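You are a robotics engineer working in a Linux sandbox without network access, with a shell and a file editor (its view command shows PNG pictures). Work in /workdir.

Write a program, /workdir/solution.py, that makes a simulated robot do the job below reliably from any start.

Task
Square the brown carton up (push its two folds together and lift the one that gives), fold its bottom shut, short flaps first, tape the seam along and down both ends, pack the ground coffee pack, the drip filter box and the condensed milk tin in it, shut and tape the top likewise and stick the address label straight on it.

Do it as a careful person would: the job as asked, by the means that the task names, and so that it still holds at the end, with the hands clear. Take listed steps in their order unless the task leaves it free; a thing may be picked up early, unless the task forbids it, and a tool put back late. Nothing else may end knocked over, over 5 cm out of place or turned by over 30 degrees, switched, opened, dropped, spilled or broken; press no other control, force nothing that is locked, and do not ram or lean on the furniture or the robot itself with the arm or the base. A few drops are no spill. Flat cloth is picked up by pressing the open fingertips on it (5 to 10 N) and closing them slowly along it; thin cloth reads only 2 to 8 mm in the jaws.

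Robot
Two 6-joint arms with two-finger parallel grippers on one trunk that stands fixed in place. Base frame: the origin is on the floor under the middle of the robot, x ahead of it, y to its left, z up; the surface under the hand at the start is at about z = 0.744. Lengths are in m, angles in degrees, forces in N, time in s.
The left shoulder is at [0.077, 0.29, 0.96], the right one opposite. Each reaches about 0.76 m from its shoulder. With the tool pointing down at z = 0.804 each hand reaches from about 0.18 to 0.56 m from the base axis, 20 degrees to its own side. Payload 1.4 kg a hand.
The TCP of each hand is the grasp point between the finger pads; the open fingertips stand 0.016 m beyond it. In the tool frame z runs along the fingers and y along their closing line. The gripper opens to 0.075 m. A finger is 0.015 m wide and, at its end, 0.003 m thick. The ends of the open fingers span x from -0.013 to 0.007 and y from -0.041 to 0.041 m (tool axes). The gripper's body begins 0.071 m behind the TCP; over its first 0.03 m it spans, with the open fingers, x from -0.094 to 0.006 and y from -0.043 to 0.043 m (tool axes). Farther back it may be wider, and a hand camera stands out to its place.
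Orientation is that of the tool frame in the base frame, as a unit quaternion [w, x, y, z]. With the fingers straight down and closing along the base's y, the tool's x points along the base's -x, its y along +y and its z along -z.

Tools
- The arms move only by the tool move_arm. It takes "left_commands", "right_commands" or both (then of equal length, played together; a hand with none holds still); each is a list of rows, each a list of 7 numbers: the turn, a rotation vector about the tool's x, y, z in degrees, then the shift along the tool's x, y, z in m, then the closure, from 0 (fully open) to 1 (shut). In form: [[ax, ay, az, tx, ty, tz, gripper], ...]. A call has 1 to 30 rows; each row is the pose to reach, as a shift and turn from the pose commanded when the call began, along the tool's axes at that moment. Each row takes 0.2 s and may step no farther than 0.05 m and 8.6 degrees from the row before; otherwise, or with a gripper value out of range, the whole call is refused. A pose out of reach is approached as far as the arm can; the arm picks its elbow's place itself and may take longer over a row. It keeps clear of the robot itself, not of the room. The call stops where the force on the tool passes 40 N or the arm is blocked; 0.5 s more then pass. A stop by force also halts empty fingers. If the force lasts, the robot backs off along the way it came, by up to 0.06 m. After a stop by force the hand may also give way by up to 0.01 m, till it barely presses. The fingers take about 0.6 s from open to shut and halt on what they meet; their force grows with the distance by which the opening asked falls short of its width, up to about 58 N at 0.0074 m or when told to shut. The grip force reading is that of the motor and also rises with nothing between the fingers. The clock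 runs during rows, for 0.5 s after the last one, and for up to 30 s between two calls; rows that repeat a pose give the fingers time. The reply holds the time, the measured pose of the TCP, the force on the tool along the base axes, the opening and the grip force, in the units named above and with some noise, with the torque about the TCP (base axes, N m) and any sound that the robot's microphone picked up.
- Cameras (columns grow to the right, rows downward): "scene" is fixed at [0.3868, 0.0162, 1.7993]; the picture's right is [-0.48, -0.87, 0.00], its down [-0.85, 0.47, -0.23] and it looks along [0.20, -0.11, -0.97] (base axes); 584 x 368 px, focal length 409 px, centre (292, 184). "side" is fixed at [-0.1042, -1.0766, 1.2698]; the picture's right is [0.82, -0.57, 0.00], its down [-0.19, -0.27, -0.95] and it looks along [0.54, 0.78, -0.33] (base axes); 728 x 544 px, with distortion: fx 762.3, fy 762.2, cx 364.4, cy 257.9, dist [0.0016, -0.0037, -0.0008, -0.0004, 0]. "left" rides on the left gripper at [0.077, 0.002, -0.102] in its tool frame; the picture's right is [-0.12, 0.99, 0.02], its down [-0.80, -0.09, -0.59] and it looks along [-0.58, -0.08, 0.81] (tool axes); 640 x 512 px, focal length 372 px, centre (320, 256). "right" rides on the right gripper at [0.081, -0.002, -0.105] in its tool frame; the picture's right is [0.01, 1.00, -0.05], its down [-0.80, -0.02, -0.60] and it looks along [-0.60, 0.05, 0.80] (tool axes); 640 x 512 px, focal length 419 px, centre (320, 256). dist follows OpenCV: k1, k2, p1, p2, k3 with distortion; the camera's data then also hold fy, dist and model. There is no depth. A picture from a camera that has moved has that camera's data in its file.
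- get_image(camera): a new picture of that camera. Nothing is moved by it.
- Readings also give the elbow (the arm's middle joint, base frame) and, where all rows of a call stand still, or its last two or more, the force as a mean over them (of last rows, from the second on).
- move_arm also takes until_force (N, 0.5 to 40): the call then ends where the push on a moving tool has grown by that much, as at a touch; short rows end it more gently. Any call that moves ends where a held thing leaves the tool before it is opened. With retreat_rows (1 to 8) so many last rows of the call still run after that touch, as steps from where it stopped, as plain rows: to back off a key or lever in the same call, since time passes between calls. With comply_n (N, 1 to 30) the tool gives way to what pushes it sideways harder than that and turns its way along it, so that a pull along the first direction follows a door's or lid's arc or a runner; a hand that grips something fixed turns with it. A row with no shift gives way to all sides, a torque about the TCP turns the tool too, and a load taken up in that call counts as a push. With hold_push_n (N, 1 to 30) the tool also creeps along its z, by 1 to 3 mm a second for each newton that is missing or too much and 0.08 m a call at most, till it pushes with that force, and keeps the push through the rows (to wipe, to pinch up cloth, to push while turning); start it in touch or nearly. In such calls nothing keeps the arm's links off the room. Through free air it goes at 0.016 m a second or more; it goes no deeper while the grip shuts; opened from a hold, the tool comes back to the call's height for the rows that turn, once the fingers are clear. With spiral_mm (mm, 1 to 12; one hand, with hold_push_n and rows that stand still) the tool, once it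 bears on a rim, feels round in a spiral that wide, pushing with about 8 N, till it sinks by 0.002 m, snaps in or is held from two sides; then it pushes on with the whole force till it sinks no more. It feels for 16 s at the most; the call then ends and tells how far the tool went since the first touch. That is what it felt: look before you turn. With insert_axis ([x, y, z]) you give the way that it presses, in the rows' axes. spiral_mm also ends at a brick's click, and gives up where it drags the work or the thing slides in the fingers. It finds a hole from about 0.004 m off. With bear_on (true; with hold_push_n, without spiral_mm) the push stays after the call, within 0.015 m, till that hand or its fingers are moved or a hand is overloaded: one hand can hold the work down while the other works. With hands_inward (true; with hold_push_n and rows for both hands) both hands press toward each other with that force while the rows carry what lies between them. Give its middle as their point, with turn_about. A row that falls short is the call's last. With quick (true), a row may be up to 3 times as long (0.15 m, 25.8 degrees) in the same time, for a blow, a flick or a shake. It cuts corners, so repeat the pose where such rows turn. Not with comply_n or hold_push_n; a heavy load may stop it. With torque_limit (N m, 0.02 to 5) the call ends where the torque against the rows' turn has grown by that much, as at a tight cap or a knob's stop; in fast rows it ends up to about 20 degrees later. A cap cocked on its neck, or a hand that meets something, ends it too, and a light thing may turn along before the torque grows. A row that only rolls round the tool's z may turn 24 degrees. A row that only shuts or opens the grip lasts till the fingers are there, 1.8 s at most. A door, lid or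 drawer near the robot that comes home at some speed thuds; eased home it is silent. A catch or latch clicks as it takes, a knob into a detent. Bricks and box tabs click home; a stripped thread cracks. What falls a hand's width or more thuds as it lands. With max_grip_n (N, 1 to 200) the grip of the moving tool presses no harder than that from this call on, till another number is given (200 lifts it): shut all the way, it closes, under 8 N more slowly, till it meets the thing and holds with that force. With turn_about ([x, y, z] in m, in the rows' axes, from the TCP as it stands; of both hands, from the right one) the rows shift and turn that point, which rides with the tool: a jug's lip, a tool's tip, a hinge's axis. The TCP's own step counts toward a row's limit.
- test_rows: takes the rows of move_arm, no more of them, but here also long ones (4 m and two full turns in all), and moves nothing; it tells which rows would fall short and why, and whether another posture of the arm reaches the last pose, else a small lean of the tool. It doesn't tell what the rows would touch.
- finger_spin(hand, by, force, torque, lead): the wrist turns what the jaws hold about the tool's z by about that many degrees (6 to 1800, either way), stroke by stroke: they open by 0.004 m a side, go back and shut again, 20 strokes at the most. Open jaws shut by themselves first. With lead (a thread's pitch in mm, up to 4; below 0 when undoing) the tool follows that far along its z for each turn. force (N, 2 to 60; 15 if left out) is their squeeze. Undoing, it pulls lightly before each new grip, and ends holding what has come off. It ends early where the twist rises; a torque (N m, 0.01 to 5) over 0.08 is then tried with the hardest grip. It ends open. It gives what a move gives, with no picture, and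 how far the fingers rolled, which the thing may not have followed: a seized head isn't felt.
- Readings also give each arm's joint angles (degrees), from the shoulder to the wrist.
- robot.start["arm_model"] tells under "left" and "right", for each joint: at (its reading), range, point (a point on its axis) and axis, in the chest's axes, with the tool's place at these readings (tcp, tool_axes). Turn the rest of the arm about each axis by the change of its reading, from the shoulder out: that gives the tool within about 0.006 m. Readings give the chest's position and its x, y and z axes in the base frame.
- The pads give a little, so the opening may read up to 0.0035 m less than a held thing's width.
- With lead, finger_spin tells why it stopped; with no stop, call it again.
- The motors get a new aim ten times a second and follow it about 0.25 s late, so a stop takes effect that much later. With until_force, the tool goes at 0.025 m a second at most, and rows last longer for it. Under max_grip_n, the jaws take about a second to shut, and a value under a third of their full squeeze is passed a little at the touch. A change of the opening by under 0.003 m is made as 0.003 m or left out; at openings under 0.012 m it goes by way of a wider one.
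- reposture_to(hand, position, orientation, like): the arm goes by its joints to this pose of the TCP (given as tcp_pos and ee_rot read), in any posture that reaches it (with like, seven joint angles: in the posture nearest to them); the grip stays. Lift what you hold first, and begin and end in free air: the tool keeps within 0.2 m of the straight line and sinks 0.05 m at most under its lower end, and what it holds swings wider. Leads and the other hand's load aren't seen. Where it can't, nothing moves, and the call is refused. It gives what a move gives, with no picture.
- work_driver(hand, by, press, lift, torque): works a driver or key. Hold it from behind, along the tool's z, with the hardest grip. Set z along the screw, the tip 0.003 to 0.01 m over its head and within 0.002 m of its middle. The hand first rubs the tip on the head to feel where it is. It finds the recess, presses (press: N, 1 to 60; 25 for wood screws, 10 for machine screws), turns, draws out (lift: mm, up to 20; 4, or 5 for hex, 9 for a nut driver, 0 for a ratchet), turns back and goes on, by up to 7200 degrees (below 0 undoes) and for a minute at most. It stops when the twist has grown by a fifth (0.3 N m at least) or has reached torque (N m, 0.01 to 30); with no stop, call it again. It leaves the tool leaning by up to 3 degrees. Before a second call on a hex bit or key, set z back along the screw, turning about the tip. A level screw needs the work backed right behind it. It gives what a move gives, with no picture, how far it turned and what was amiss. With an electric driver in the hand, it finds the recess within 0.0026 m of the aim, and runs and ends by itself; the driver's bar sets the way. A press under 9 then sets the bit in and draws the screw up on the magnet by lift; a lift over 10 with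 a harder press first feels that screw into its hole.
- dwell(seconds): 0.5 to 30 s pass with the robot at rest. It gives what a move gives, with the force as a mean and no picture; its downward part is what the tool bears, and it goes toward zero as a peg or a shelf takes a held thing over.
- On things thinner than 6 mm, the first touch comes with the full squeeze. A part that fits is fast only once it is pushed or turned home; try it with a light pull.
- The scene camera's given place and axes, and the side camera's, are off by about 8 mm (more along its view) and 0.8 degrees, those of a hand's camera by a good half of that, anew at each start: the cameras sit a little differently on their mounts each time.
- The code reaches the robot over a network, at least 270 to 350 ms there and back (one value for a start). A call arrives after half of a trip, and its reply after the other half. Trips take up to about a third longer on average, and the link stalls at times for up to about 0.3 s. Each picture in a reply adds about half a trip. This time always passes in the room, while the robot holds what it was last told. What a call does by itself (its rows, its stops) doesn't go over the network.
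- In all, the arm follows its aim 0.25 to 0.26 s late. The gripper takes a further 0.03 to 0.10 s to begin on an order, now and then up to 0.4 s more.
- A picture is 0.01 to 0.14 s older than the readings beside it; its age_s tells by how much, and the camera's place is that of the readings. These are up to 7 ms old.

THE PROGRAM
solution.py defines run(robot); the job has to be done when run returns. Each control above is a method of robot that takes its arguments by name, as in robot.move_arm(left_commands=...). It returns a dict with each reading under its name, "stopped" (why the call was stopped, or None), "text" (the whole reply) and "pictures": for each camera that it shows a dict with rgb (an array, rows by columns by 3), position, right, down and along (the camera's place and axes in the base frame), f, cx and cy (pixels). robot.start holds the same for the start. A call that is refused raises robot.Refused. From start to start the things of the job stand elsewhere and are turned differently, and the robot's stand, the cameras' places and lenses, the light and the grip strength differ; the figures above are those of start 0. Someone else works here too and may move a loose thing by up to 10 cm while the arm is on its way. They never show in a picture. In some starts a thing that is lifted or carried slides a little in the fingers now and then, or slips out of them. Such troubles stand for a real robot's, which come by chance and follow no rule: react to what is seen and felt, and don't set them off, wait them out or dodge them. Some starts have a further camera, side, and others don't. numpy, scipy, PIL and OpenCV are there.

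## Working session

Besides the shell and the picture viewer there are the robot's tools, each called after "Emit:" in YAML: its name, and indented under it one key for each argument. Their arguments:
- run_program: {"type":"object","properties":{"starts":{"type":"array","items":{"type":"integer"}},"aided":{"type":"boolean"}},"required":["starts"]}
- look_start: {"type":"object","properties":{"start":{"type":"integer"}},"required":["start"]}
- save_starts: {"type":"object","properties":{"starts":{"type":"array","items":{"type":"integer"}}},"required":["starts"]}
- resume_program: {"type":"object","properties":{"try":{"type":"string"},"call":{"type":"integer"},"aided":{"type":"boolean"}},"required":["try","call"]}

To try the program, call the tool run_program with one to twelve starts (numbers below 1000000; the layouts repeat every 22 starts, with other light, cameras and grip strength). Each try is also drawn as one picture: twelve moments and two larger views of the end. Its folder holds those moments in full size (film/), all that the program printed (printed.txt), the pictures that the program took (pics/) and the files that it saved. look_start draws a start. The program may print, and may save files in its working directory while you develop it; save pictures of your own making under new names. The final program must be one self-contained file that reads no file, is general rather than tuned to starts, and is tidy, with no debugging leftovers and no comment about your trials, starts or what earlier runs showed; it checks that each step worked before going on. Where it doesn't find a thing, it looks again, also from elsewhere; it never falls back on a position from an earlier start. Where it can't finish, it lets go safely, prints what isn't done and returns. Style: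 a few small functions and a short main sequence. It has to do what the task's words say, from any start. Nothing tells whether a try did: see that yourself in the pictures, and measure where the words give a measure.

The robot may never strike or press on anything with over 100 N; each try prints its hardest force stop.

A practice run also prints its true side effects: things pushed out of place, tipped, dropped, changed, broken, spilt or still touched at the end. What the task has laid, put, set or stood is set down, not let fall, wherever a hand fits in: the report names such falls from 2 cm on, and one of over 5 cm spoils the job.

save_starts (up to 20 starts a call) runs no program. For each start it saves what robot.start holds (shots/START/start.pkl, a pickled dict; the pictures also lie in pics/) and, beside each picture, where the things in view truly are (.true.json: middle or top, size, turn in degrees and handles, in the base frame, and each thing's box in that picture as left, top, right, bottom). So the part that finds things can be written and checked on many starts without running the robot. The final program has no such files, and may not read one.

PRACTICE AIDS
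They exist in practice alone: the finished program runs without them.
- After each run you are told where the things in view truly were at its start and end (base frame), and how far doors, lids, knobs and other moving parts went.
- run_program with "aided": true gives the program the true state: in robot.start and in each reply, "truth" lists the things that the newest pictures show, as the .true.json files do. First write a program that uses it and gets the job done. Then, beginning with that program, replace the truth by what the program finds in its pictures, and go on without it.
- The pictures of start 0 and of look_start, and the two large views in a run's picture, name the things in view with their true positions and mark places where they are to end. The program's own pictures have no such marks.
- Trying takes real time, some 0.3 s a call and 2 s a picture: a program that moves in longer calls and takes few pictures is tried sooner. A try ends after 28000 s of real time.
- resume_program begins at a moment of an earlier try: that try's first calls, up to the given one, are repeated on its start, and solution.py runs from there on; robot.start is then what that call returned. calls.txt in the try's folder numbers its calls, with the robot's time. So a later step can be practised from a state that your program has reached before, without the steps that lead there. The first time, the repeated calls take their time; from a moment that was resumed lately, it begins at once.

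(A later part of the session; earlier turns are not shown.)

```bash
cd /workdir; cat src/e_things.py src/f_cell.py src/g_seeing.py
```

```text
# ---------------------------------------------------------------- things and the room between them

class Thing:
    """A box, or an upright cylinder, about the origin of its pose."""

    def __init__(self, pose, size, is_round=False):
        self.pose, self.half, self.is_round = pose, np.array(size) / 2, is_round

    def at(self, frame):
        return Thing(frame @ self.pose, 2 * self.half, self.is_round)

    def foot(self):
        """Points all over its underside."""
        x, y = (np.linspace(-half, half, int(half / 0.016) + 2) for half in self.half[:2])
        return self.pose(np.stack(np.meshgrid(x, y, -self.half[2]), -1).reshape(-1, 3))

    def distances(self, points):
        off = np.abs(self.pose.inverse()(points))
        if self.is_round:
            off = np.linalg.norm(off[..., :2], axis=-1, keepdims=True) * X + off * Z
        return np.linalg.norm(np.maximum(off - self.half, 0), axis=-1)


def clearance(points, things, each=False):
    distances = np.min([thing.distances(points) for thing in things], 0)
    return distances if each else distances.min()


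FLAP, LONG, SHORT = 0.076, 0.179, 0.105  # a flap; the height of the carton's opening with its other end open, and shut
# Besides looks: the grip in N, the place along the carton, and the hand's lean along it and toward a long wall.
Goods = namedtuple("Goods", "colour size grip place along across")
GOODS = {"ground coffee pack": Goods("brown", (0.115, 0.054, 0.046), 15, 0.005, 0, 16),
         "drip filter box": Goods("yellow", (0.059, 0.059, 0.066), 10, -0.056, 15, -15),
         "condensed milk tin": Goods("blue", (0.057, 0.057, 0.06), 25, 0.005, 0, -15)}
TRUNK = Thing(Pose((0, 0, 0.88)), (0.3, 0.84, 0.06))
GUN = Thing(Pose((-0.141, 0.05, 0)), (0.307, 0.125, 0.058))
FEEDER = Thing(Pose((0, 0.014, -0.0375)), (0.12, 0.142, 0.075))
LEAFLET = Thing(Pose((0.067, 0, 0.132), turn(27 * Y)), (0.03, 0.45, 0.33))
FLAT = Thing(Pose((0.0755, 0, 0.0065)), (0.373, 0.254, 0.013))
HAND_POINTS = np.concatenate([filled(part, 7) for part in hand_solids(Pose(), OPENING)])
HAND_POINTS = HAND_POINTS[np.unique(HAND_POINTS // 0.012, axis=0, return_index=True)[1]]


# ---------------------------------------------------------------- the workplace

MAP_STEP = 0.006
PARK = {"left": np.array([2, -35, 100, 80, 90, 0.0]), "right": np.array([-20, -35, 100, 80, 90, 0.0])}


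class Cell:
    """The robot and what it knows of its workplace."""

    def __init__(self, robot):
        self.robot = robot
        self.arms = self.left, self.right = Arm(robot, "left"), Arm(robot, "right")
        self.left.pair = self.right.pair = self.arms
        self.scene_error = np.zeros(6)
        self.table = 0.74
        self.carton = None
        self.tones = {}  # by camera
        self.things = {}  # what stands on the table, by name
        self.fixtures = [TRUNK]  # what the arms themselves have to keep clear of
        self.edge = self.free = None  # the table's front edge, and the distance to what else lies on it
        self.stations = {}  # where the carton and the gun are to be, by step
        self.slant = {"front": 0, "back": 0}  # how far the long flaps lean in when let go

    @property
    def idle(self):
        return [arm for arm in self.arms if not arm.busy]

    def park(self, *arms):
        move({arm: arm.swing(PARK[arm.side]) for arm in arms or self.arms})
        for arm in arms or self.arms:
            arm.resync()

    def look(self, arm=None):
        """A picture from an arm's camera, or else from the scene camera, with the arms masked."""
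        if arm:
            picture = arm.look()
            solids = arm_solids(arm)[:3] + arm_solids(self.left if arm is self.right else self.right)
        else:
            picture = Picture(self.robot.get_image(camera="scene")["pictures"]["scene"])
            picture.pose = picture.told.nudged(self.scene_error)
            solids = arm_solids(self.left) + arm_solids(self.right)
        picture.hidden = picture.cover([*solids, TRUNK.pose(box_corners(*np.outer(TRUNK.half, (-1, 1))))], 3)
        picture.shades -= self.tones.get(arm, 0)
        return picture

    def survey(self, point):
        """Pictures of a place from the scene camera and from the idle hands, drawn back."""
        move({arm: [*arm.swing(arm.facing(point)), OPEN] for arm in self.idle})
        return [self.look(arm) for arm in (None, *self.idle)]

    def room(self, points):
        """How far points are from the loose things that are no part of the job."""
        cells = np.moveaxis((points - ground_grid(0, 1)[0, 0])[..., :2] / MAP_STEP, -1, 0)
        return ndimage.map_coordinates(self.free, cells, order=1)

    def inboard(self, points):
        """How far points are inside the table's front edge."""
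        return self.edge.inverse()(points)[..., 0]

    def obstacles(self, *but):
        return self.fixtures + [thing for name, thing in self.things.items() if name not in but]


def calibrate(cell):
    """Finds the flat carton and, with it as a target, the errors of the arms and cameras."""
    cell.park()
    scene = cell.look()
    carton = find_flat(scene, cell.table)
    scene_matches = match_flat(scene, carton, (6, 4, 3), (15, 1))
    views, tips = {}, {}
    for arm in cell.arms:
        pictures = []
        for q in [arm.facing(carton.p), *viewpoints(arm, carton, 9), arm.facing(carton.p + 0.2 * arm.sign * -Y)]:
            with suppress(Stopped):
                arm.go(*arm.swing(q), OPEN, OPEN)
            pictures.append(cell.look(arm))
        cell.park(arm)
        tips[arm] = find_fingertips(arm, pictures)
        for picture in pictures:
            picture.hidden = cv2.dilate(picture.hidden, np.ones((31, 31)))
        matched = [(picture, match_flat(picture, carton, (70, 45, 25, 12, 6, 4, 3), (20, 4))) for picture in pictures]
        views[arm] = [view for view in matched if len(view[1][0]) > 45]
        if len(views[arm]) < 4:
            raise Failed("the hand cameras did not make out the carton")
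    cell.carton, cell.scene_error = fit_errors(cell.arms, views, tips, (scene, scene_matches), carton)
    cell.table = cell.carton.p[2]
    cell.tones = {arm: tone_of([picture for picture, _ in views[arm]], cell.carton) for arm in cell.arms}
    cell.tones[None] = tone_of([scene], cell.carton)
    cell.things["carton"] = FLAT.at(cell.carton)


def front_edge(pictures, middle):
    """The line, as a pose with x inward, along which the dark floor gives way to the lighter, bluer table."""
    tabletops = [np.where((np.abs(picture.shades[..., 0]) > 0.25) | (picture.hidden > 0), np.nan,
                          picture.shades[..., 2].clip(-0.6, 0.2) - 2 * picture.shades[..., 0]) for picture in pictures]
    grid, best = np.mgrid[-0.36:-0.05:0.005, -0.6:0.6:0.01, 0:1].T[0], (-np.inf,)
    for yaw in range(-60, 61):
        frame = level(*middle, yaw)
        views = np.concatenate([picture.sample(top, frame(grid)) for picture, top in zip(pictures, tabletops)])
        steps = np.nansum((views[:, 4:] - views[:, :-4]).clip(-0.3, 0.3), 0)
        best = max(best, (steps.max(), yaw, grid[0, steps.argmax() + 3, 0]))
    return level(*middle, best[1]) @ Pose(best[2] * X)


def map_table(cell):
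    """Finds the table's front edge, the standing leaflet and the loose things that have to be kept clear of."""
    grid = ground_grid(cell.table, MAP_STEP)
    pictures = cell.survey(np.array([0.35, -0.6, cell.table])) + cell.survey(np.array([0.45, 0.13, cell.table]))[1:]
    views = [picture.sample(np.where(picture.hidden[..., None], np.nan, picture.shades), grid) for picture in pictures]
    warm, lime, _ = np.where(np.isnan(views[0]), views[2], views[0]).transpose(2, 0, 1)
    coloured = (grid[..., 1] < -0.4) & ((warm > 0.6) & (lime > 0.12) | (warm < -0.22))
    cell.free = ndimage.distance_transform_edt(~ndimage.binary_opening(coloured, np.ones((4, 4)))) * MAP_STEP
    cell.edge = front_edge(pictures, cell.carton(FLAT_MIDDLE * X))
    leaflet, _, quality = match(pictures, leaflet_shape, [[cell.edge @ place for place in places((0.3, 0.55, 0.05), (-0.4, 0.4, 0.05), 0, (0, 1))]])
    SEEN("leaflet", leaflet @ Pose(0.0965 * X), (), quality)
    if quality > 0.2:
        cell.fixtures.append(LEAFLET.at(leaflet))


# ---------------------------------------------------------------- finding things

# Lowest and highest shades: warmth against the table's, greenness and lightness against the card's.
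COLOURS = {"card": ((0.3, -0.09, -1.6), (1.2, 0.11, 0.8)),
           "yellow": ((0.5, 0.09, -1.2), (9, 9, 9)),
           "brown": ((0.17, -0.25, -9), (1.2, -0.03, 9)),
           "red": ((0.45, -9, -9), (9, -0.24, 9)),
           "blue": ((-9, -9, -1.3), (-0.17, 9, 0)),
           "metal": ((0.07, -0.12, -0.5), (0.36, 0.06, 9)),
           "dark": ((-0.4, -9, -9), (0.25, 9, -0.4)),
           "paper": ((0.04, -0.15, 0.13), (0.4, 0.1, 9)),
           "white": ((-0.1, -0.15, 0.2), (0.33, 0.08, 9))}
SOFTNESS = np.float32([0.1, 0.03, 0.12])


def likeness(picture, colour):
    """From 1 on this colour to -1 on grey; about 0 on other colours and behind the arms."""
    if colour == "tin":
        return np.maximum(likeness(picture, "blue"), likeness(picture, "metal"))
    low, high = np.float32(COLOURS[colour])
    like = (np.minimum(picture.shades - low, high - picture.shades) / SOFTNESS).min(2)
    like = np.clip(like, np.where(picture.shades[..., 0] > 0.35, -0.25, -1), 1)
    if colour == "card":
        like = np.maximum(like, 1.5 * ndimage.binary_fill_holes(ndimage.binary_closing(like > 0, iterations=3)) - 1)
    return cv2.morphologyEx(np.float32(like), cv2.MORPH_CLOSE, np.ones((3, 3))) * (1 - picture.hidden)


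def running_sum(image):
    return np.pad(image, 1).cumsum(1)


def sum_within(sums, pixels):
    """Sum of an image, given by its running sums, over the convex hull of these pixels."""
    a = cv2.convexHull(np.float32(pixels))[:, 0]
    b = np.roll(a, 1, 0)
    top, bottom = np.clip([a[:, 1].min(), a[:, 1].max()], -1, len(sums))
    rows = top + (bottom - top) * np.arange(0.5, 60)[:, None] / 60
    share = (rows - a[:, 1]) / (b[:, 1] - a[:, 1] + 1e-6)
    columns = a[:, 0] + share * (b[:, 0] - a[:, 0])
    beside = 1e9 * (np.abs(share - 0.5) > 0.5) * (1 + np.abs(columns))
    ends = np.c_[(columns + beside).min(1), (columns - beside).max(1)]
    values = ndimage.map_coordinates(sums, [rows.repeat(2, 1) + 1, np.clip(ends + 0.5, 0, 9999)], order=1, mode="nearest")
    return (values[:, 1] - values[:, 0]).mean() * (bottom - top)


def match(pictures, shape, guesses, form=(), leeway=()):
    """Slides a shape over the table, from the best of each group of guesses, till it covers most of its colours.

    `shape(*form)` lists convex parts as (colour, corners, weight). Returns pose, form and quality (1 at best).
    """
    sums = [{colour: running_sum(likeness(picture, colour)) for colour, _, _ in shape(*form)} for picture in pictures]

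    def area(pose, form, sums=sums):
        parts = [(colour, pose(corners), weight) for colour, corners, weight in shape(*form)]
        return sum(weight * sum_within(table[colour], picture.project(corners))
                   * ((corners.mean(0) - picture.pose.p) @ picture.pose.R[:, 2] / picture.f) ** 2
                   for picture, table in zip(pictures, sums) for colour, corners, weight in parts)

    def refine(guess):
        def varied(x):
            return Pose(guess.p + np.r_[x[:2], 0] / 100, turn(6 * x[2] * Z) @ guess.R), form + x[3:] * leeway

        x = np.zeros(3 + len(form))
        for step in (1.5, -0.4):
            fit = minimize(lambda x: sum(x[3:] ** 2 + (x[3:] / 2) ** 8) - 1e4 * area(*varied(x)), x, method="Nelder-Mead", options=dict(
                initial_simplex=np.r_[[x], x + step * np.eye(len(x))], xatol=0.03, fatol=0.05))
            x = fit.x
        return fit.fun, *varied(x)

    starts = [max(group, key=lambda guess: area(guess, form)) for group in guesses]
    _, pose, form = min(map(refine, starts), key=lambda entry: entry[0])
    seen = [dict.fromkeys(sums[0], running_sum(1.0 - picture.hidden)) for picture in pictures]
    return pose, form, area(pose, form) / (area(pose, form, seen) + 5e-4)


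def spots(pictures, colour, z, mark, allowed, yaws):
    """Level poses at height z that have their point `mark` where most of a colour shows."""
    grid = ground_grid(z + mark[2], MAP_STEP)
    votes = sum(np.nan_to_num(picture.sample(likeness(picture, colour).clip(0), grid)) for picture in pictures)
    votes = np.where(allowed(grid), ndimage.gaussian_filter(votes, 0.017 / MAP_STEP), -9)
    peaks = (votes == ndimage.maximum_filter(votes, 9)) & (votes >= min(votes.max(), 0.4 * votes.max()))
    return [[level(*place, yaw) @ Pose(-mark) for yaw in yaws] for place in grid[peaks][np.argsort(-votes[peaks])[:4]]]


HUB = np.array([-0.105, 0.059, 0.027])
RING = np.array([turn(angle * Z) @ X for angle in range(0, 360, 20)])


def goods_shape(colour):
    """Shape of a box of one colour, or of the blue tin, standing on its frame's origin."""
    def box(length, width, height):
        return [(colour, box_corners((-0.5, 0.5), (-0.5, 0.5), (0, 1)) * [length, width, height], 1)]

    def tin(length, _, height):
        lid = RING * length / 2 + height * Z
        return [("tin", np.r_[lid, lid * [1, 1, 0]], 1), (colour, np.r_[lid, lid * [1, 1, 0.25]], 0.5), (colour, lid, -0.5)]

    return tin if colour == "blue" else box


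def gun_shape():
    """The tape gun's frame lies in its roller: x from the handle to the nose, y to the side of the roll."""
    return [("red", RING * 0.036 + HUB, 1),
            ("red", box_corners((-0.294, -0.175), (0.021, 0.043), (-0.015, 0.015)), 1)]


def label_shape():
    """The white label on its dark feeder."""
    label = box_corners((-0.038, 0.038), (-0.057, 0.057), (0,))
    return [("white", label, 1), ("dark", label, -0.4),
            ("dark", np.r_[label, box_corners((-0.052, 0.052), (-0.03, 0.08), (-0.07, -0.005))], 0.4)]


def leaflet_shape():
    """The leaning sheet, and the bare table before it."""
    return [("paper", np.array([(x, y, z) for x, z in ((0, 0), end) for y in (-0.21, 0.21)]), weight)
            for end, weight in (((0.134, 0.265), 1), ((-0.06, 0), -1))]


def flat_shape(_=0.0):
    return [("card", box_corners((-0.109, 0.26), (-0.125, 0.125), (0.003, 0.011)), 1)]


def carton_shape(depth, front=0, back=0):
    """Shape, by its skew, of the carton that reaches `depth` under its opening and whose long flaps lean in."""
    rims = [(side * (0.077 - FLAP * np.sin(np.radians(angle))), FLAP * np.cos(np.radians(angle)))
            for side, angle in ((-1, front), (1, back))]
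    corners = np.r_[box_corners((-0.112, 0.112), (-0.077, 0.077), (-depth, 0.002)), [(x, *rim) for x in (-0.11, 0.11) for rim in rims]]
    return lambda skew=0.0: [("card", corners @ [X, turn(-skew * Z) @ Y, Z], 1)]


def on_table(cell, points):
    """Whether points lie over the table, and neither at nor behind the leaflet."""
    before = points[..., None, :] - np.arange(0, 0.3, 0.05)[:, None] * cell.edge.R[:, 0]
    return (cell.inboard(points) > 0) & (clearance(before, cell.fixtures, each=True).min(-1) > 0.03)


def seek(cell, name, place, finder):
    """Surveys a place, and then from other postures, till the finder makes the thing out."""
    for shift in ((0, 0, 0), (0.1, 0.15, 0), (-0.1, -0.15, 0), (0, 0.3, 0), (0, -0.3, 0)):
        found = finder(cell.survey(np.add(place, shift)))
        if found:
            return found
    raise Failed(f"the {name} was not found")


def find_goods(cell, name):
    """Finds one of the goods on the table and notes it down."""
    colour, size = GOODS[name].colour, GOODS[name].size
    others = cell.obstacles(*GOODS)

    def allowed(grid):
        return ((np.hypot(grid[..., 0] - 0.42, grid[..., 1]) < 0.5) & (cell.room(grid) > 0.02) & on_table(cell, grid)
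                & (clearance(grid - 0.025 * Z, others, each=True) > 0.012))

    def finder(pictures):
        guesses = spots(pictures, colour, cell.table, 0.03 * Z, allowed, range(0, 180, 20))
        pose, form, quality = match(pictures, goods_shape(colour), guesses, size, 0.008)
        SEEN(name, pose, form, quality)
        return quality > 0.25 and Thing(pose + form[2] / 2 * Z, form[[0, 0, 2]] if colour == "blue" else form, colour == "blue")

    place = cell.things[name].pose.p if name in cell.things else (0.45, 0.13, cell.table)
    cell.things[name] = seek(cell, name, place, finder)
    return cell.things[name]


def find_gun(cell):
    def finder(pictures):
        guesses = spots(pictures, "red", cell.table + 0.029, HUB, lambda grid: grid[..., 1] < 0.1, range(0, 360, 10))
        pose, _, quality = match(pictures, gun_shape, guesses)
        SEEN("red tape gun", pose @ Pose((-0.141, 0.05, 0)), (), quality)
        return quality > 0.45 and pose

    gun = seek(cell, "tape gun", cell.things["gun"].pose.p if "gun" in cell.things else (0.42, -0.48, cell.table), finder)
    cell.things["gun"] = GUN.at(gun)
    return gun


def find_label(cell):
    """The label on its feeder; its y axis points away from the free end."""
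    def finder(pictures):
        guesses = spots(pictures, "white", cell.table + 0.075, 0 * Z,
                        lambda grid: on_table(cell, grid) & (grid[..., 1] < 0.4), range(-170, 0, 20))
        pose, _, quality = match(pictures, label_shape, guesses)
        SEEN("address label", pose, (), quality)
        return quality > 0.45 and pose

    label = seek(cell, "label", cell.things["feeder"].pose.p if "feeder" in cell.things else (0.6, 0.1, cell.table), finder)
    cell.things["feeder"] = FEEDER.at(label)
    return label


def find_carton(cell, shape, *guesses):
    """Looks for the carton in one shape, where it was or else near the guesses; notes its pose if it is there."""
    guesses = [[Pose(guess.p + shift, turn(yaw * Z) @ guess.R) for yaw in (-20, 0, 20)
                for shift in box_corners((-0.07, 0, 0.07), (-0.07, 0, 0.07), (0,))] for guess in guesses or [cell.carton]]
    pose, skew, quality = match(cell.survey(cell.carton.p), shape, guesses, (0.0,), 4.0)
    SEEN("carton", pose, skew, quality)
    if quality > 0.68:
        corners = shape()[0][1]
        cell.carton, cell.things["carton"] = pose, Thing(pose @ Pose((corners.min(0) + corners.max(0)) / 2), np.ptp(corners, axis=0))
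    return quality > 0.68


def locate_carton(cell, shape, *guesses):
    expect(find_carton(cell, shape, *guesses), "the carton does not look as it should")


def expect_unmoved(cell, shape):
    """Checks that the scene camera still shows the carton where it was found."""
    pose, _, quality = match([cell.look()], shape, [[cell.carton]])
    CLOSE(cell.carton, pose, quality)
    expect(pose.distance(cell.carton)[0] < 0.022, "the carton has been moved")
```

```bash
cd /workdir; cat src/h_handling.py src/i_erect.py
```

```text
# ---------------------------------------------------------------- picking and placing

HOVER = Pose(-0.045 * Z)


def best_of(candidates, *merits):
    """The candidate whose lowest merit is highest, and that merit; cheap merits come first."""
    best, highest = None, -np.inf
    for lowest, candidate in sorted(((merits[0](entry), entry) for entry in candidates), key=lambda pair: -pair[0]):
        for merit in merits[1:]:
            if lowest > highest:
                lowest = min(lowest, merit(candidate))
        if lowest > highest:
            best, highest = candidate, lowest
    return best, highest


def places(xs, ys, z, yaws):
    return [level(x, y, z, yaw) for x in np.arange(*xs) for y in np.arange(*ys) for yaw in range(*yaws)]


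def reach_merit(cell, arm, *poses):
    """Above 0 where the arm can take these poses, clear of the trunk and the leaflet; 1 with room to spare."""
    reach = arm.margin(*poses) / 12 - 0.2
    if reach < 0:
        return reach
    return min(reach, clearance(np.concatenate([arm_beads(arm, pose) for pose in poses]), cell.fixtures) / 0.02 - 1.6, 1)


def grip_merit(cell, arm, pose, obstacles):
    """Above 0 where the open hand can come down to this pose; 1 where it has room and reach to spare."""
    reach = reach_merit(cell, arm, pose, pose @ HOVER)
    return reach if reach < 0 else min(reach, clearance(pose(HAND_POINTS), obstacles) / 0.015 - 0.2)


def pick(cell, arm, shape, pose, grip, force):
    """Takes hold of a thing after a last look from close by; returns the thing's pose."""
    arm.fly(arm.eased(pose @ grip + 0.2 * Z), OPEN, arm.eased(pose @ grip @ HOVER + 0.06 * Z))
    shift = arm.settle(pose @ grip @ HOVER)
    seen, _, quality = match([cell.look(arm)], shape, [[pose]])
    CLOSE(pose, seen, quality)
    expect(quality > 0.3 and (seen @ grip).distance(pose @ grip)[0] < 0.02, "it has been moved")
    if seen.distance(pose)[1] > 10:
        seen = pose + ((seen @ grip).p - (pose @ grip).p)
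    arm.go(seen @ grip @ Pose(-0.04 * Z) + shift, seen @ grip + shift, speed=0.05)
    arm.go(SHUT, SHUT, max_grip_n=force)
    expect(0.012 < arm.gap < 0.07, "the grip missed")
    arm.origin = arm.aim
    return seen


def let_go(arm):
    arm.origin, arm.load = None, Arm.load
    arm.go(arm.aim, OPEN, OPEN, arm.eased(arm.aim @ HOVER), arm.eased(arm.aim @ HOVER + 0.12 * Z))


def lift(arm, rise):
    arm.go(*[arm.eased(arm.aim + share * rise * Z) for share in (0.2, 0.6, 1)], speed=0.1)


def set_down(arm, pose, over):
    """Carries what the arm holds to a tool pose, passing that high over it."""
    lift(arm, max(pose.p[2] + over - arm.aim.p[2], 0))
    arm.fly(arm.eased(pose + over * Z), speed=0.13)
    arm.go(arm.eased(pose + 0.025 * Z), speed=0.1)
    arm.go(pose, speed=0.04)
    let_go(arm)


def retreat(cell):
    """Has the idle hands put back what they hold and rise clear."""
    for arm in cell.idle[::-1]:
        with suppress(Stopped):
            if arm.origin:
                set_down(arm, arm.origin, 0.21)
        with suppress(Stopped):
            if arm.origin or arm.aim.p[2] < cell.table + 0.28:
                let_go(arm)


def insist(step, cell, *args, tries=7):
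    """Repeats a step till it tells that it is done, drawing back whenever it is stopped."""
    reason = "it did not work"
    for _ in range(tries):
        try:
            if done := step(cell, *args):
                return done
        except Stopped as stop:
            reason = stop
            NOTE("STOPPED", step.__name__, stop)
            retreat(cell)
    raise Failed(reason)


def top_grips(thing, leans, offsets=(0,)):
    """Ways to hold a thing by its top, in its own frame, for each lean along and across the jaws."""
    spins = [spin for spin in range(0, 360, 30 if thing.is_round else 90)
             if thing.is_round or thing.half[1 - spin % 180 // 90] < max(0.033, thing.half[:2].min() + 0.002)]
    return [Pose(turn(spin * Z) @ [off, 0, thing.half[2] - 0.012], turn(spin * Z) @ turn(across * X) @ turn(along * Y) @ DOWN)
            for off in offsets for spin in spins for along, across in leans]


def pick_goods(cell, arm, name, grip):
    thing = cell.things[name]
    parts = [(colour, corners - thing.half * Z, weight)
             for colour, corners, weight in goods_shape(GOODS[name].colour)(*2 * thing.half)]
    pick(cell, arm, lambda: parts, thing.pose, grip, GOODS[name].grip)


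def plan_shift(cell, name, wish):
    """An arm, its grip and a free place of high `wish` to which it can bring one of the goods."""
    thing, obstacles = cell.things[name], cell.obstacles(name)
    foot = thing.pose.inverse()(thing.foot())

    def merit(place):
        points = place(foot)
        room = min(cell.inboard(points).min() / 0.035 - 0.2, cell.room(points).min() / 0.03 - 1,
                   clearance(points, obstacles) / 0.02 - 0.5)
        return min(room, wish(place)) if room > 0 else room

    free = places((0.26, 0.7, 0.025), (-0.3, 0.3, 0.025), thing.pose.p[2], (0, 180, 20))
    free = sorted(((merit(place), place) for place in free), key=lambda pair: -pair[0])[:60]
    free += [(merit, place @ level(0, 0, 0, 180)) for merit, place in free]
    leans = [(along, across) for along in (0, 12, -12, 24, -24, 36, -36) for across in (0, 8, -8, 16, -16)]
    best = (0, None, None, None)
    for arm in cell.arms:
        for grip in top_grips(thing, leans, (0, 0.025, -0.025) if thing.half.max() > 0.045 else (0,)):
            upright = grip.R[2, 2] ** 2 * (1 - 2 * abs(grip.R[2, 1])) * (1 - 15 * np.hypot(*grip.p[:2]))
            first = grip_merit(cell, arm, thing.pose @ grip, obstacles)
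            for merit, place in free:
                if min(first, merit) * upright > best[0]:
                    merit = min(first, merit, grip_merit(cell, arm, place @ grip, obstacles)) * upright
                    best = max(best, (merit, arm, grip, place), key=lambda entry: entry[0])
    return best[1:]


def shift_goods(cell, name, wish):
    """Tries to move one of the goods to a place of high `wish`; tells whether there was a way to."""
    arm, grip, place = plan_shift(cell, name, wish)
    if arm:
        pick_goods(cell, arm, name, grip)
        set_down(arm, place @ grip, 0.1)
    return bool(arm)


def gun_grip(way, lean=22):
    """The hand on the gun's handle, its camera toward the nose (1) or away from it (-1)."""
    return Pose((-0.2, 0.032, -0.004), axes(turn(-lean * Y) @ -Z, way * X))


GUN_GRIPS = [gun_grip(way, lean) for lean in (22, 10, 34) for way in (1, -1)]


def carrying_grip(cell, gun, goal):
    """The grip that serves best at two poses of the gun, and its merit."""
    return best_of(GUN_GRIPS, lambda grip: min(grip_merit(cell, cell.right, pose @ grip, cell.obstacles("gun")) for pose in (gun, goal)))


def take_gun(cell, gun, grip):
    """Grips the gun with the right hand; returns the hand's pose in the gun's frame."""
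    arm = cell.right
    held = pick(cell, arm, gun_shape, gun, grip, 200).inverse() @ arm.pose
    held.p[1] = grip.p[1]
    arm.load = (5.6, held.inverse()([-0.1, 0.05, 0]))
    return held


def bring_gun(cell, station):
    """Lays the gun at one of its stations; returns its pose once it is seen to lie there."""
    gun, goal = find_gun(cell), cell.stations[station]
    metres, degrees = GUN.at(gun).pose.distance(GUN.at(goal).pose)
    if metres < 0.022 and degrees < 10:
        return gun
    set_down(cell.right, goal @ take_gun(cell, gun, carrying_grip(cell, gun, goal)[0]), 0.06)
    return None


def plan_gun_rest(cell, gun, zones):
    """A place out of the zones, if possible its own, at which the gun can be taken for taping."""
    foot, middle = GUN.foot(), GUN.at(gun).pose
    foot = foot[(foot[:, 0] > -0.17) | (np.abs(foot[:, 1] - 0.032) < 0.02)]

    def room(place):
        points = place(foot)
        metres, degrees = middle.distance(GUN.at(place).pose)
        return min(cell.inboard(points).min() / 0.03, cell.room(points).min() / 0.03 - 0.3,
                   clearance(points, zones + cell.fixtures) / 0.04, 1 if place is gun else 0.8 - metres - degrees / 900)

    rests = places((0, 0.62, 0.025), (-0.8, -0.38, 0.025), gun.p[2], (-180, 180, 10))
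    return best_of([gun] + [place @ GUN.pose.inverse() for place in rests], room,
                   lambda place: grip_merit(cell, cell.right, place @ GUN_GRIPS[0], cell.fixtures + zones),
                   lambda place: carrying_grip(cell, gun, place)[1])


# ---------------------------------------------------------------- erecting and turning the carton
# The erected carton's frame lies in the middle of the opening that is worked on: x to the right along the seam.

POINT = np.array([-0.003, 0, TIP])
LYING = Pose((0, -0.0505, 0.077), turn(90 * X))  # the carton on a long wall, mouth to the robot
# Where both arms reach best for each step: x, y and yaw.
STATIONS = {"fold bottom": (0.44, -0.19, -72), "tape bottom": (0.43, -0.19, -55), "tip": (0.44, -0.15, -88),
            "pack": (0.41, -0.27, -62), "fold top": (0.45, -0.27, -72), "tape top": (0.43, -0.25, -55)}
SQUARING_HANDS = Thing(Pose((0.075, 0.02, 0.04)), (0.56, 0.12, 0.08))
FOOTPRINT = Thing(Pose(0.09 * Z), (0.224, 0.154, 0.18))


def plan_stations(cell):
    """The carton's foot for each step, drawn back a little where the feeder or the leaflet stands near."""
    for name, (x, y, yaw) in STATIONS.items():
        for back in np.arange(0, 0.041, 0.005):
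            cell.stations[name] = level(x, y, cell.table, yaw) - back * cell.edge.R[:, 0]
            foot = FOOTPRINT.at(cell.stations[name]).foot()
            if clearance(foot, [cell.things["feeder"], *cell.fixtures]) > (0.055 if name == "tip" else 0.025):
                break
    return [FOOTPRINT.at(cell.stations[name]) for name in STATIONS] + [FOOTPRINT.at(cell.stations["tip"] + 0.04 * X)]


def prop(flat):
    """The left fingertips on the table against the fold that stays down."""
    return flat @ placing(POINT, np.array([-0.123, 0, 0.002]), axes(0.5 * X - Z, -Y))


def lever(flat, angle, out=0.0):
    """The right fingertips on the fold that lifts, with its wall raised by an angle."""
    return flat @ placing(POINT, [0.114 + out, 0, 0.0037] + turn(-angle * Y) @ X * 0.15, axes(-0.5 * X - Z, -Y))


def raising(cell, lying, goal, depth):
    """The left hand's poses as it stands the lying carton up by its upper flap, and their reach."""
    def way(slant, along):
        for share in np.linspace(0, 1, 11):
            box = lying.toward(goal, share)
            box += (cell.table - box(box_corners((0,), (-0.077, 0.077), (-depth, FLAP)))[:, 2].min() + min(share, 0.2) / 10) * Z
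            yield box @ HINGE["back"] @ Pose((along, 0, 0.051), turn(18 * (1 - share) * X) @ axes((-slant, 0, -1), X))

    return best_of([list(way(*hold)) for hold in ((0.78, 0.01), (1.15, 0.02), (1.5, 0.03), (0.5, 0.01))],
                   lambda poses: reach_merit(cell, cell.left, poses[0] @ Pose(-0.06 * Z), *poses[::2]))


def squaring_zones(cell, flat):
    """What the flat carton sweeps on its way to this pose, as it is squared there and as it is stood up."""
    lying, upright = Thing(Pose((-0.02, 0, 0.07)), (0.3, 0.254, 0.14)), cell.stations["fold bottom"]
    return ([Thing(cell.carton.toward(flat, share) @ FLAT.pose, 1.8 * FLAT.half) for share in (0.33, 0.67)]
            + [FLAT.at(flat), SQUARING_HANDS.at(flat), lying.at(flat), FOOTPRINT.at(flat.toward(upright, 0.5))])


def plan_squaring(cell):
    """A pose for the flat carton that both hands reach and that has few things in its way."""
    feet, upright = {name: thing.foot() for name, thing in cell.things.items()}, cell.stations["fold bottom"] + LONG * Z
    outline = FLAT.foot()

    def handy(flat):
        return 1 - 5 * np.linalg.norm(flat.p[:2] - [0.41, -0.1]) - abs(heading(flat.R[:, 0]) + 88) / 80

    def room(flat):
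        return min(handy(flat), cell.inboard(flat([[-0.14, 0, 0], [-0.11, -0.05, 0], [0.29, 0, 0]])).min() / 0.03,
                   clearance(flat(outline), cell.fixtures) / 0.015)

    def unhindered(flat):
        zones = squaring_zones(cell, flat)
        in_the_way = sum(clearance(feet[name], zones) < 0.008 for name in GOODS)
        return min(handy(flat) / (1 + in_the_way), *(clearance(feet[name], zones) / 0.02 for name in ("feeder", "gun")))

    return best_of(places((0.33, 0.5, 0.02), (-0.24, 0.03, 0.02), cell.table, (-120, -60, 8)), room,
                   lambda flat: reach_merit(cell, cell.left, prop(flat)),
                   lambda flat: reach_merit(cell, cell.right, lever(flat, 0, 0.02), lever(flat, 90, -0.02), lever(flat, 135, -0.03)),
                   unhindered, lambda flat: raising(cell, flat @ Pose(-0.04 * X) @ LYING, upright, LONG)[1])


def drag_flat(cell, goal):
    """Slides the flat carton under the fingertips of both hands; tells whether it lies at the goal."""
    locate_carton(cell, flat_shape)
    start, spots = cell.carton, {cell.left: np.array([-0.08, 0, 0.011]), cell.right: np.array([0.18, 0, 0.014])}
    metres, degrees = start.distance(goal)
    if metres < 0.016 and degrees < 5:
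        return True

    def touch(arm, flat, lift=0.0, press=0, pull=0):
        point, way = flat(spots[arm] + lift * Z), goal(spots[arm]) - start(spots[arm])
        leant = arm.eased(Pose(point, turn(heading(point - arm.shoulder) * Z) @ turn(-24 * Y) @ DOWN))
        return arm.pressing(placing(POINT, point, leant.R), pull * way / max(np.linalg.norm(way), 0.03) - press * Z)

    fly({arm: [touch(arm, start, 0.14), SHUT, touch(arm, start, 0.03)] for arm in cell.arms})
    expect_unmoved(cell, flat_shape)
    move({arm: [touch(arm, start), touch(arm, start, 0, 8)] for arm in cell.arms}, speed=0.04)
    move({arm: [touch(arm, start.toward(goal, share), 0, 8, 4) for share in np.linspace(0, 1, 6)] for arm in cell.arms},
         speed=0.06, spin=20)
    cell.carton = start.toward(goal, 0.85)
    move({arm: [touch(arm, goal, 0.02), touch(arm, goal, 0.15)] for arm in cell.arms})
    return False


def square_up(cell, heights):
    """Pushes the folds together and lifts the one that gives; tells whether the carton lies open."""
    (left, right), flat = cell.arms, cell.carton
    if find_carton(cell, carton_shape(LONG), flat @ Pose(-0.025 * X) @ LYING):
        return True
    locate_carton(cell, flat_shape)
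    flat, along = cell.carton, cell.carton.R[:, 0]
    stop, beside = prop(flat), lever(flat, 0, 0.014) - 0.002 * Z
    fly({left: [left.eased(stop + 0.13 * Z), SHUT, stop + 0.03 * Z], right: [right.eased(beside + 0.13 * Z), SHUT, beside + 0.03 * Z]})
    expect_unmoved(cell, flat_shape)
    move({left: [stop, left.pressing(stop, -12 * Z)], right: [beside, right.pressing(beside, -5 * Z)]}, speed=0.03)
    stop, push = left.pose, lever(flat, 0, -0.02)
    push.p[2] = right.pose.p[2] + next(heights)
    right.go(push + 0.034 * along + 0.002 * Z, push + 0.03 * along, push, speed=0.02)
    move({left: [left.pressing(stop, 12 * along - 10 * Z)], right: [right.pressing(push, -20 * along)]}, speed=0.03)
    SNAP('q')
    if span(cell) > 0.345:
        raise_walls(cell, flat + ((right.pose(POINT) - flat.p) @ along - 0.258) * along, stop)
    else:
        move({left: [stop], right: [push + 0.03 * along + 0.01 * Z]}, speed=0.06)
    move({arm: [arm.eased(arm.aim + 0.12 * Z)] for arm in cell.arms if arm.aim.p[2] < 1})
    return False


def span(cell):
    return np.linalg.norm(cell.right.pose(POINT) - cell.left.pose(POINT))


def raise_walls(cell, flat, stop):
    """Lifts the fold and, if the carton opens, bends the walls so far that they spring back to square."""
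    left, right = cell.arms

    def arc(*steps):
        move({left: [left.pressing(stop, force / 2 * flat.R[:, 0] - 10 * Z) for _, force in steps],
              right: [right.pressing(lever(flat, angle), force * unit(flat(-0.11 * X) - lever(flat, angle)(POINT)))
                      for angle, force in steps]}, speed=0.05)

    arc((12, 24), (25, 18), (40, 7))
    NOTE("span", span(cell))
    if span(cell) > 0.365:
        arc((20, 7), (0, 7), (0, -4))
        return
    arc((55, 2), (70, 0), (85, 0))
    right.go(right.pressing(lever(flat, 88), -6 * Z), speed=0.03)
    left.go(stop, stop + 0.03 * Z - 0.005 * flat.R[:, 0], left.eased(stop + 0.2 * Z - 0.07 * flat.R[:, 0]))
    cell.park(left)
    right.go(*[right.pressing(lever(flat, angle), -4 * Z) for angle in (95, 105, 115, 125, 135, *[143] * 8)], speed=0.05)
    SNAP('r')
    right.go(*[right.pressing(lever(flat, angle), -Z) for angle in (135, 125, 115, 105, 95, 90)],
             lever(flat, 90) + 0.04 * Z, speed=0.05)


def pinch(arm, pose, force):
    arm.go(pose, SHUT, SHUT, speed=0.08, max_grip_n=force)
    expect(0.0008 < arm.gap < 0.012, "the fingers missed the flap")


def stand_up(cell, station, depth):
    """Stands the lying carton up at a station, mouth upward; tells whether it stands."""
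    left, goal, shape = cell.left, cell.stations[station] + depth * Z, carton_shape(depth)
    locate_carton(cell, shape, cell.carton, goal)
    if cell.carton.R[2, 2] > 0.9:
        return True
    (first, *way), merit = raising(cell, cell.carton, goal, depth)
    NOTE("raising", merit)
    left.fly(first @ Pose(-0.06 * Z) + 0.06 * Z, OPEN, first @ Pose(-0.06 * Z))
    expect_unmoved(cell, shape)
    pinch(left, first, 40)
    left.go(*way, speed=0.1, spin=25)
    left.go(way[-1] - 0.02 * Z, speed=0.04)
    left.go(0.3, 0.3, left.aim @ Pose(-0.08 * Z))
    return False


def clasp(cell, foot, *steps):
    """Both hands' poses at the carton's end walls for steps of (y, z, distance off the wall, force)."""
    tilts = {cell.left: axes((0.4, -0.7, -0.6), -Z), cell.right: axes((0.15, 0.85, -0.5), -Z)}
    return {arm: [arm.pressing(placing(POINT, foot((arm.sign * (0.1158 + off), y, z)), tilts[arm]), -force * arm.sign * foot.R[:, 0])
                  for y, z, off, force in steps] for arm in cell.arms}


def slide(cell, goal, y, z, shape):
    """Takes the standing carton between the fingertips and slides its foot to a goal."""
    foot = level(*cell.carton.p[:2], cell.table, heading(cell.carton.R[:, 0]))
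    fly({arm: [arm.eased(poses[0]), SHUT, poses[1]] for arm, poses in clasp(cell, foot, (y, z + 0.09, 0.05, 0), (y, z, 0.03, 0)).items()})
    expect_unmoved(cell, shape)
    move(clasp(cell, foot, (y, z, 0, 0), (y, z, 0, 9)), speed=0.05)
    ways = [clasp(cell, foot.toward(goal, share), (y, z + 0.006 * share, 0, 9)) for share in np.linspace(0, 1, 6)]
    move({arm: [way[arm][0] for way in ways] for arm in cell.arms}, speed=0.06)
    cell.carton = goal @ foot.inverse() @ cell.carton


def tip_over(cell):
    """Lays the carton, which stands on its open flaps, down with its mouth to the robot; tells whether it lies."""
    foot, shape = cell.stations["tip"], carton_shape(SHORT)
    inverted = level(*cell.carton.p[:2], cell.table + FLAP, heading(cell.carton.R[:, 0])) @ Pose(R=turn(180 * X))
    locate_carton(cell, shape, inverted, foot @ Pose(0.024 * Y) @ LYING)
    if cell.carton.R[2, 2] > -0.9:
        return True
    slide(cell, foot, -0.045, 0.127, shape)
    SNAP('t')
    move(clasp(cell, foot, (-0.02, 0.17, 0, 9), (-0.01, 0.192, 0, 9), (0.02, 0.15, 0, 9), (0.045, 0.122, 0, 9)), speed=0.04)
    SNAP('u')
    move(clasp(cell, foot, (0.045, 0.122, 0, 0), (0.045, 0.125, 0.03, 0), (0, 0.22, 0.05, 0)), speed=0.09)
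    return False
```

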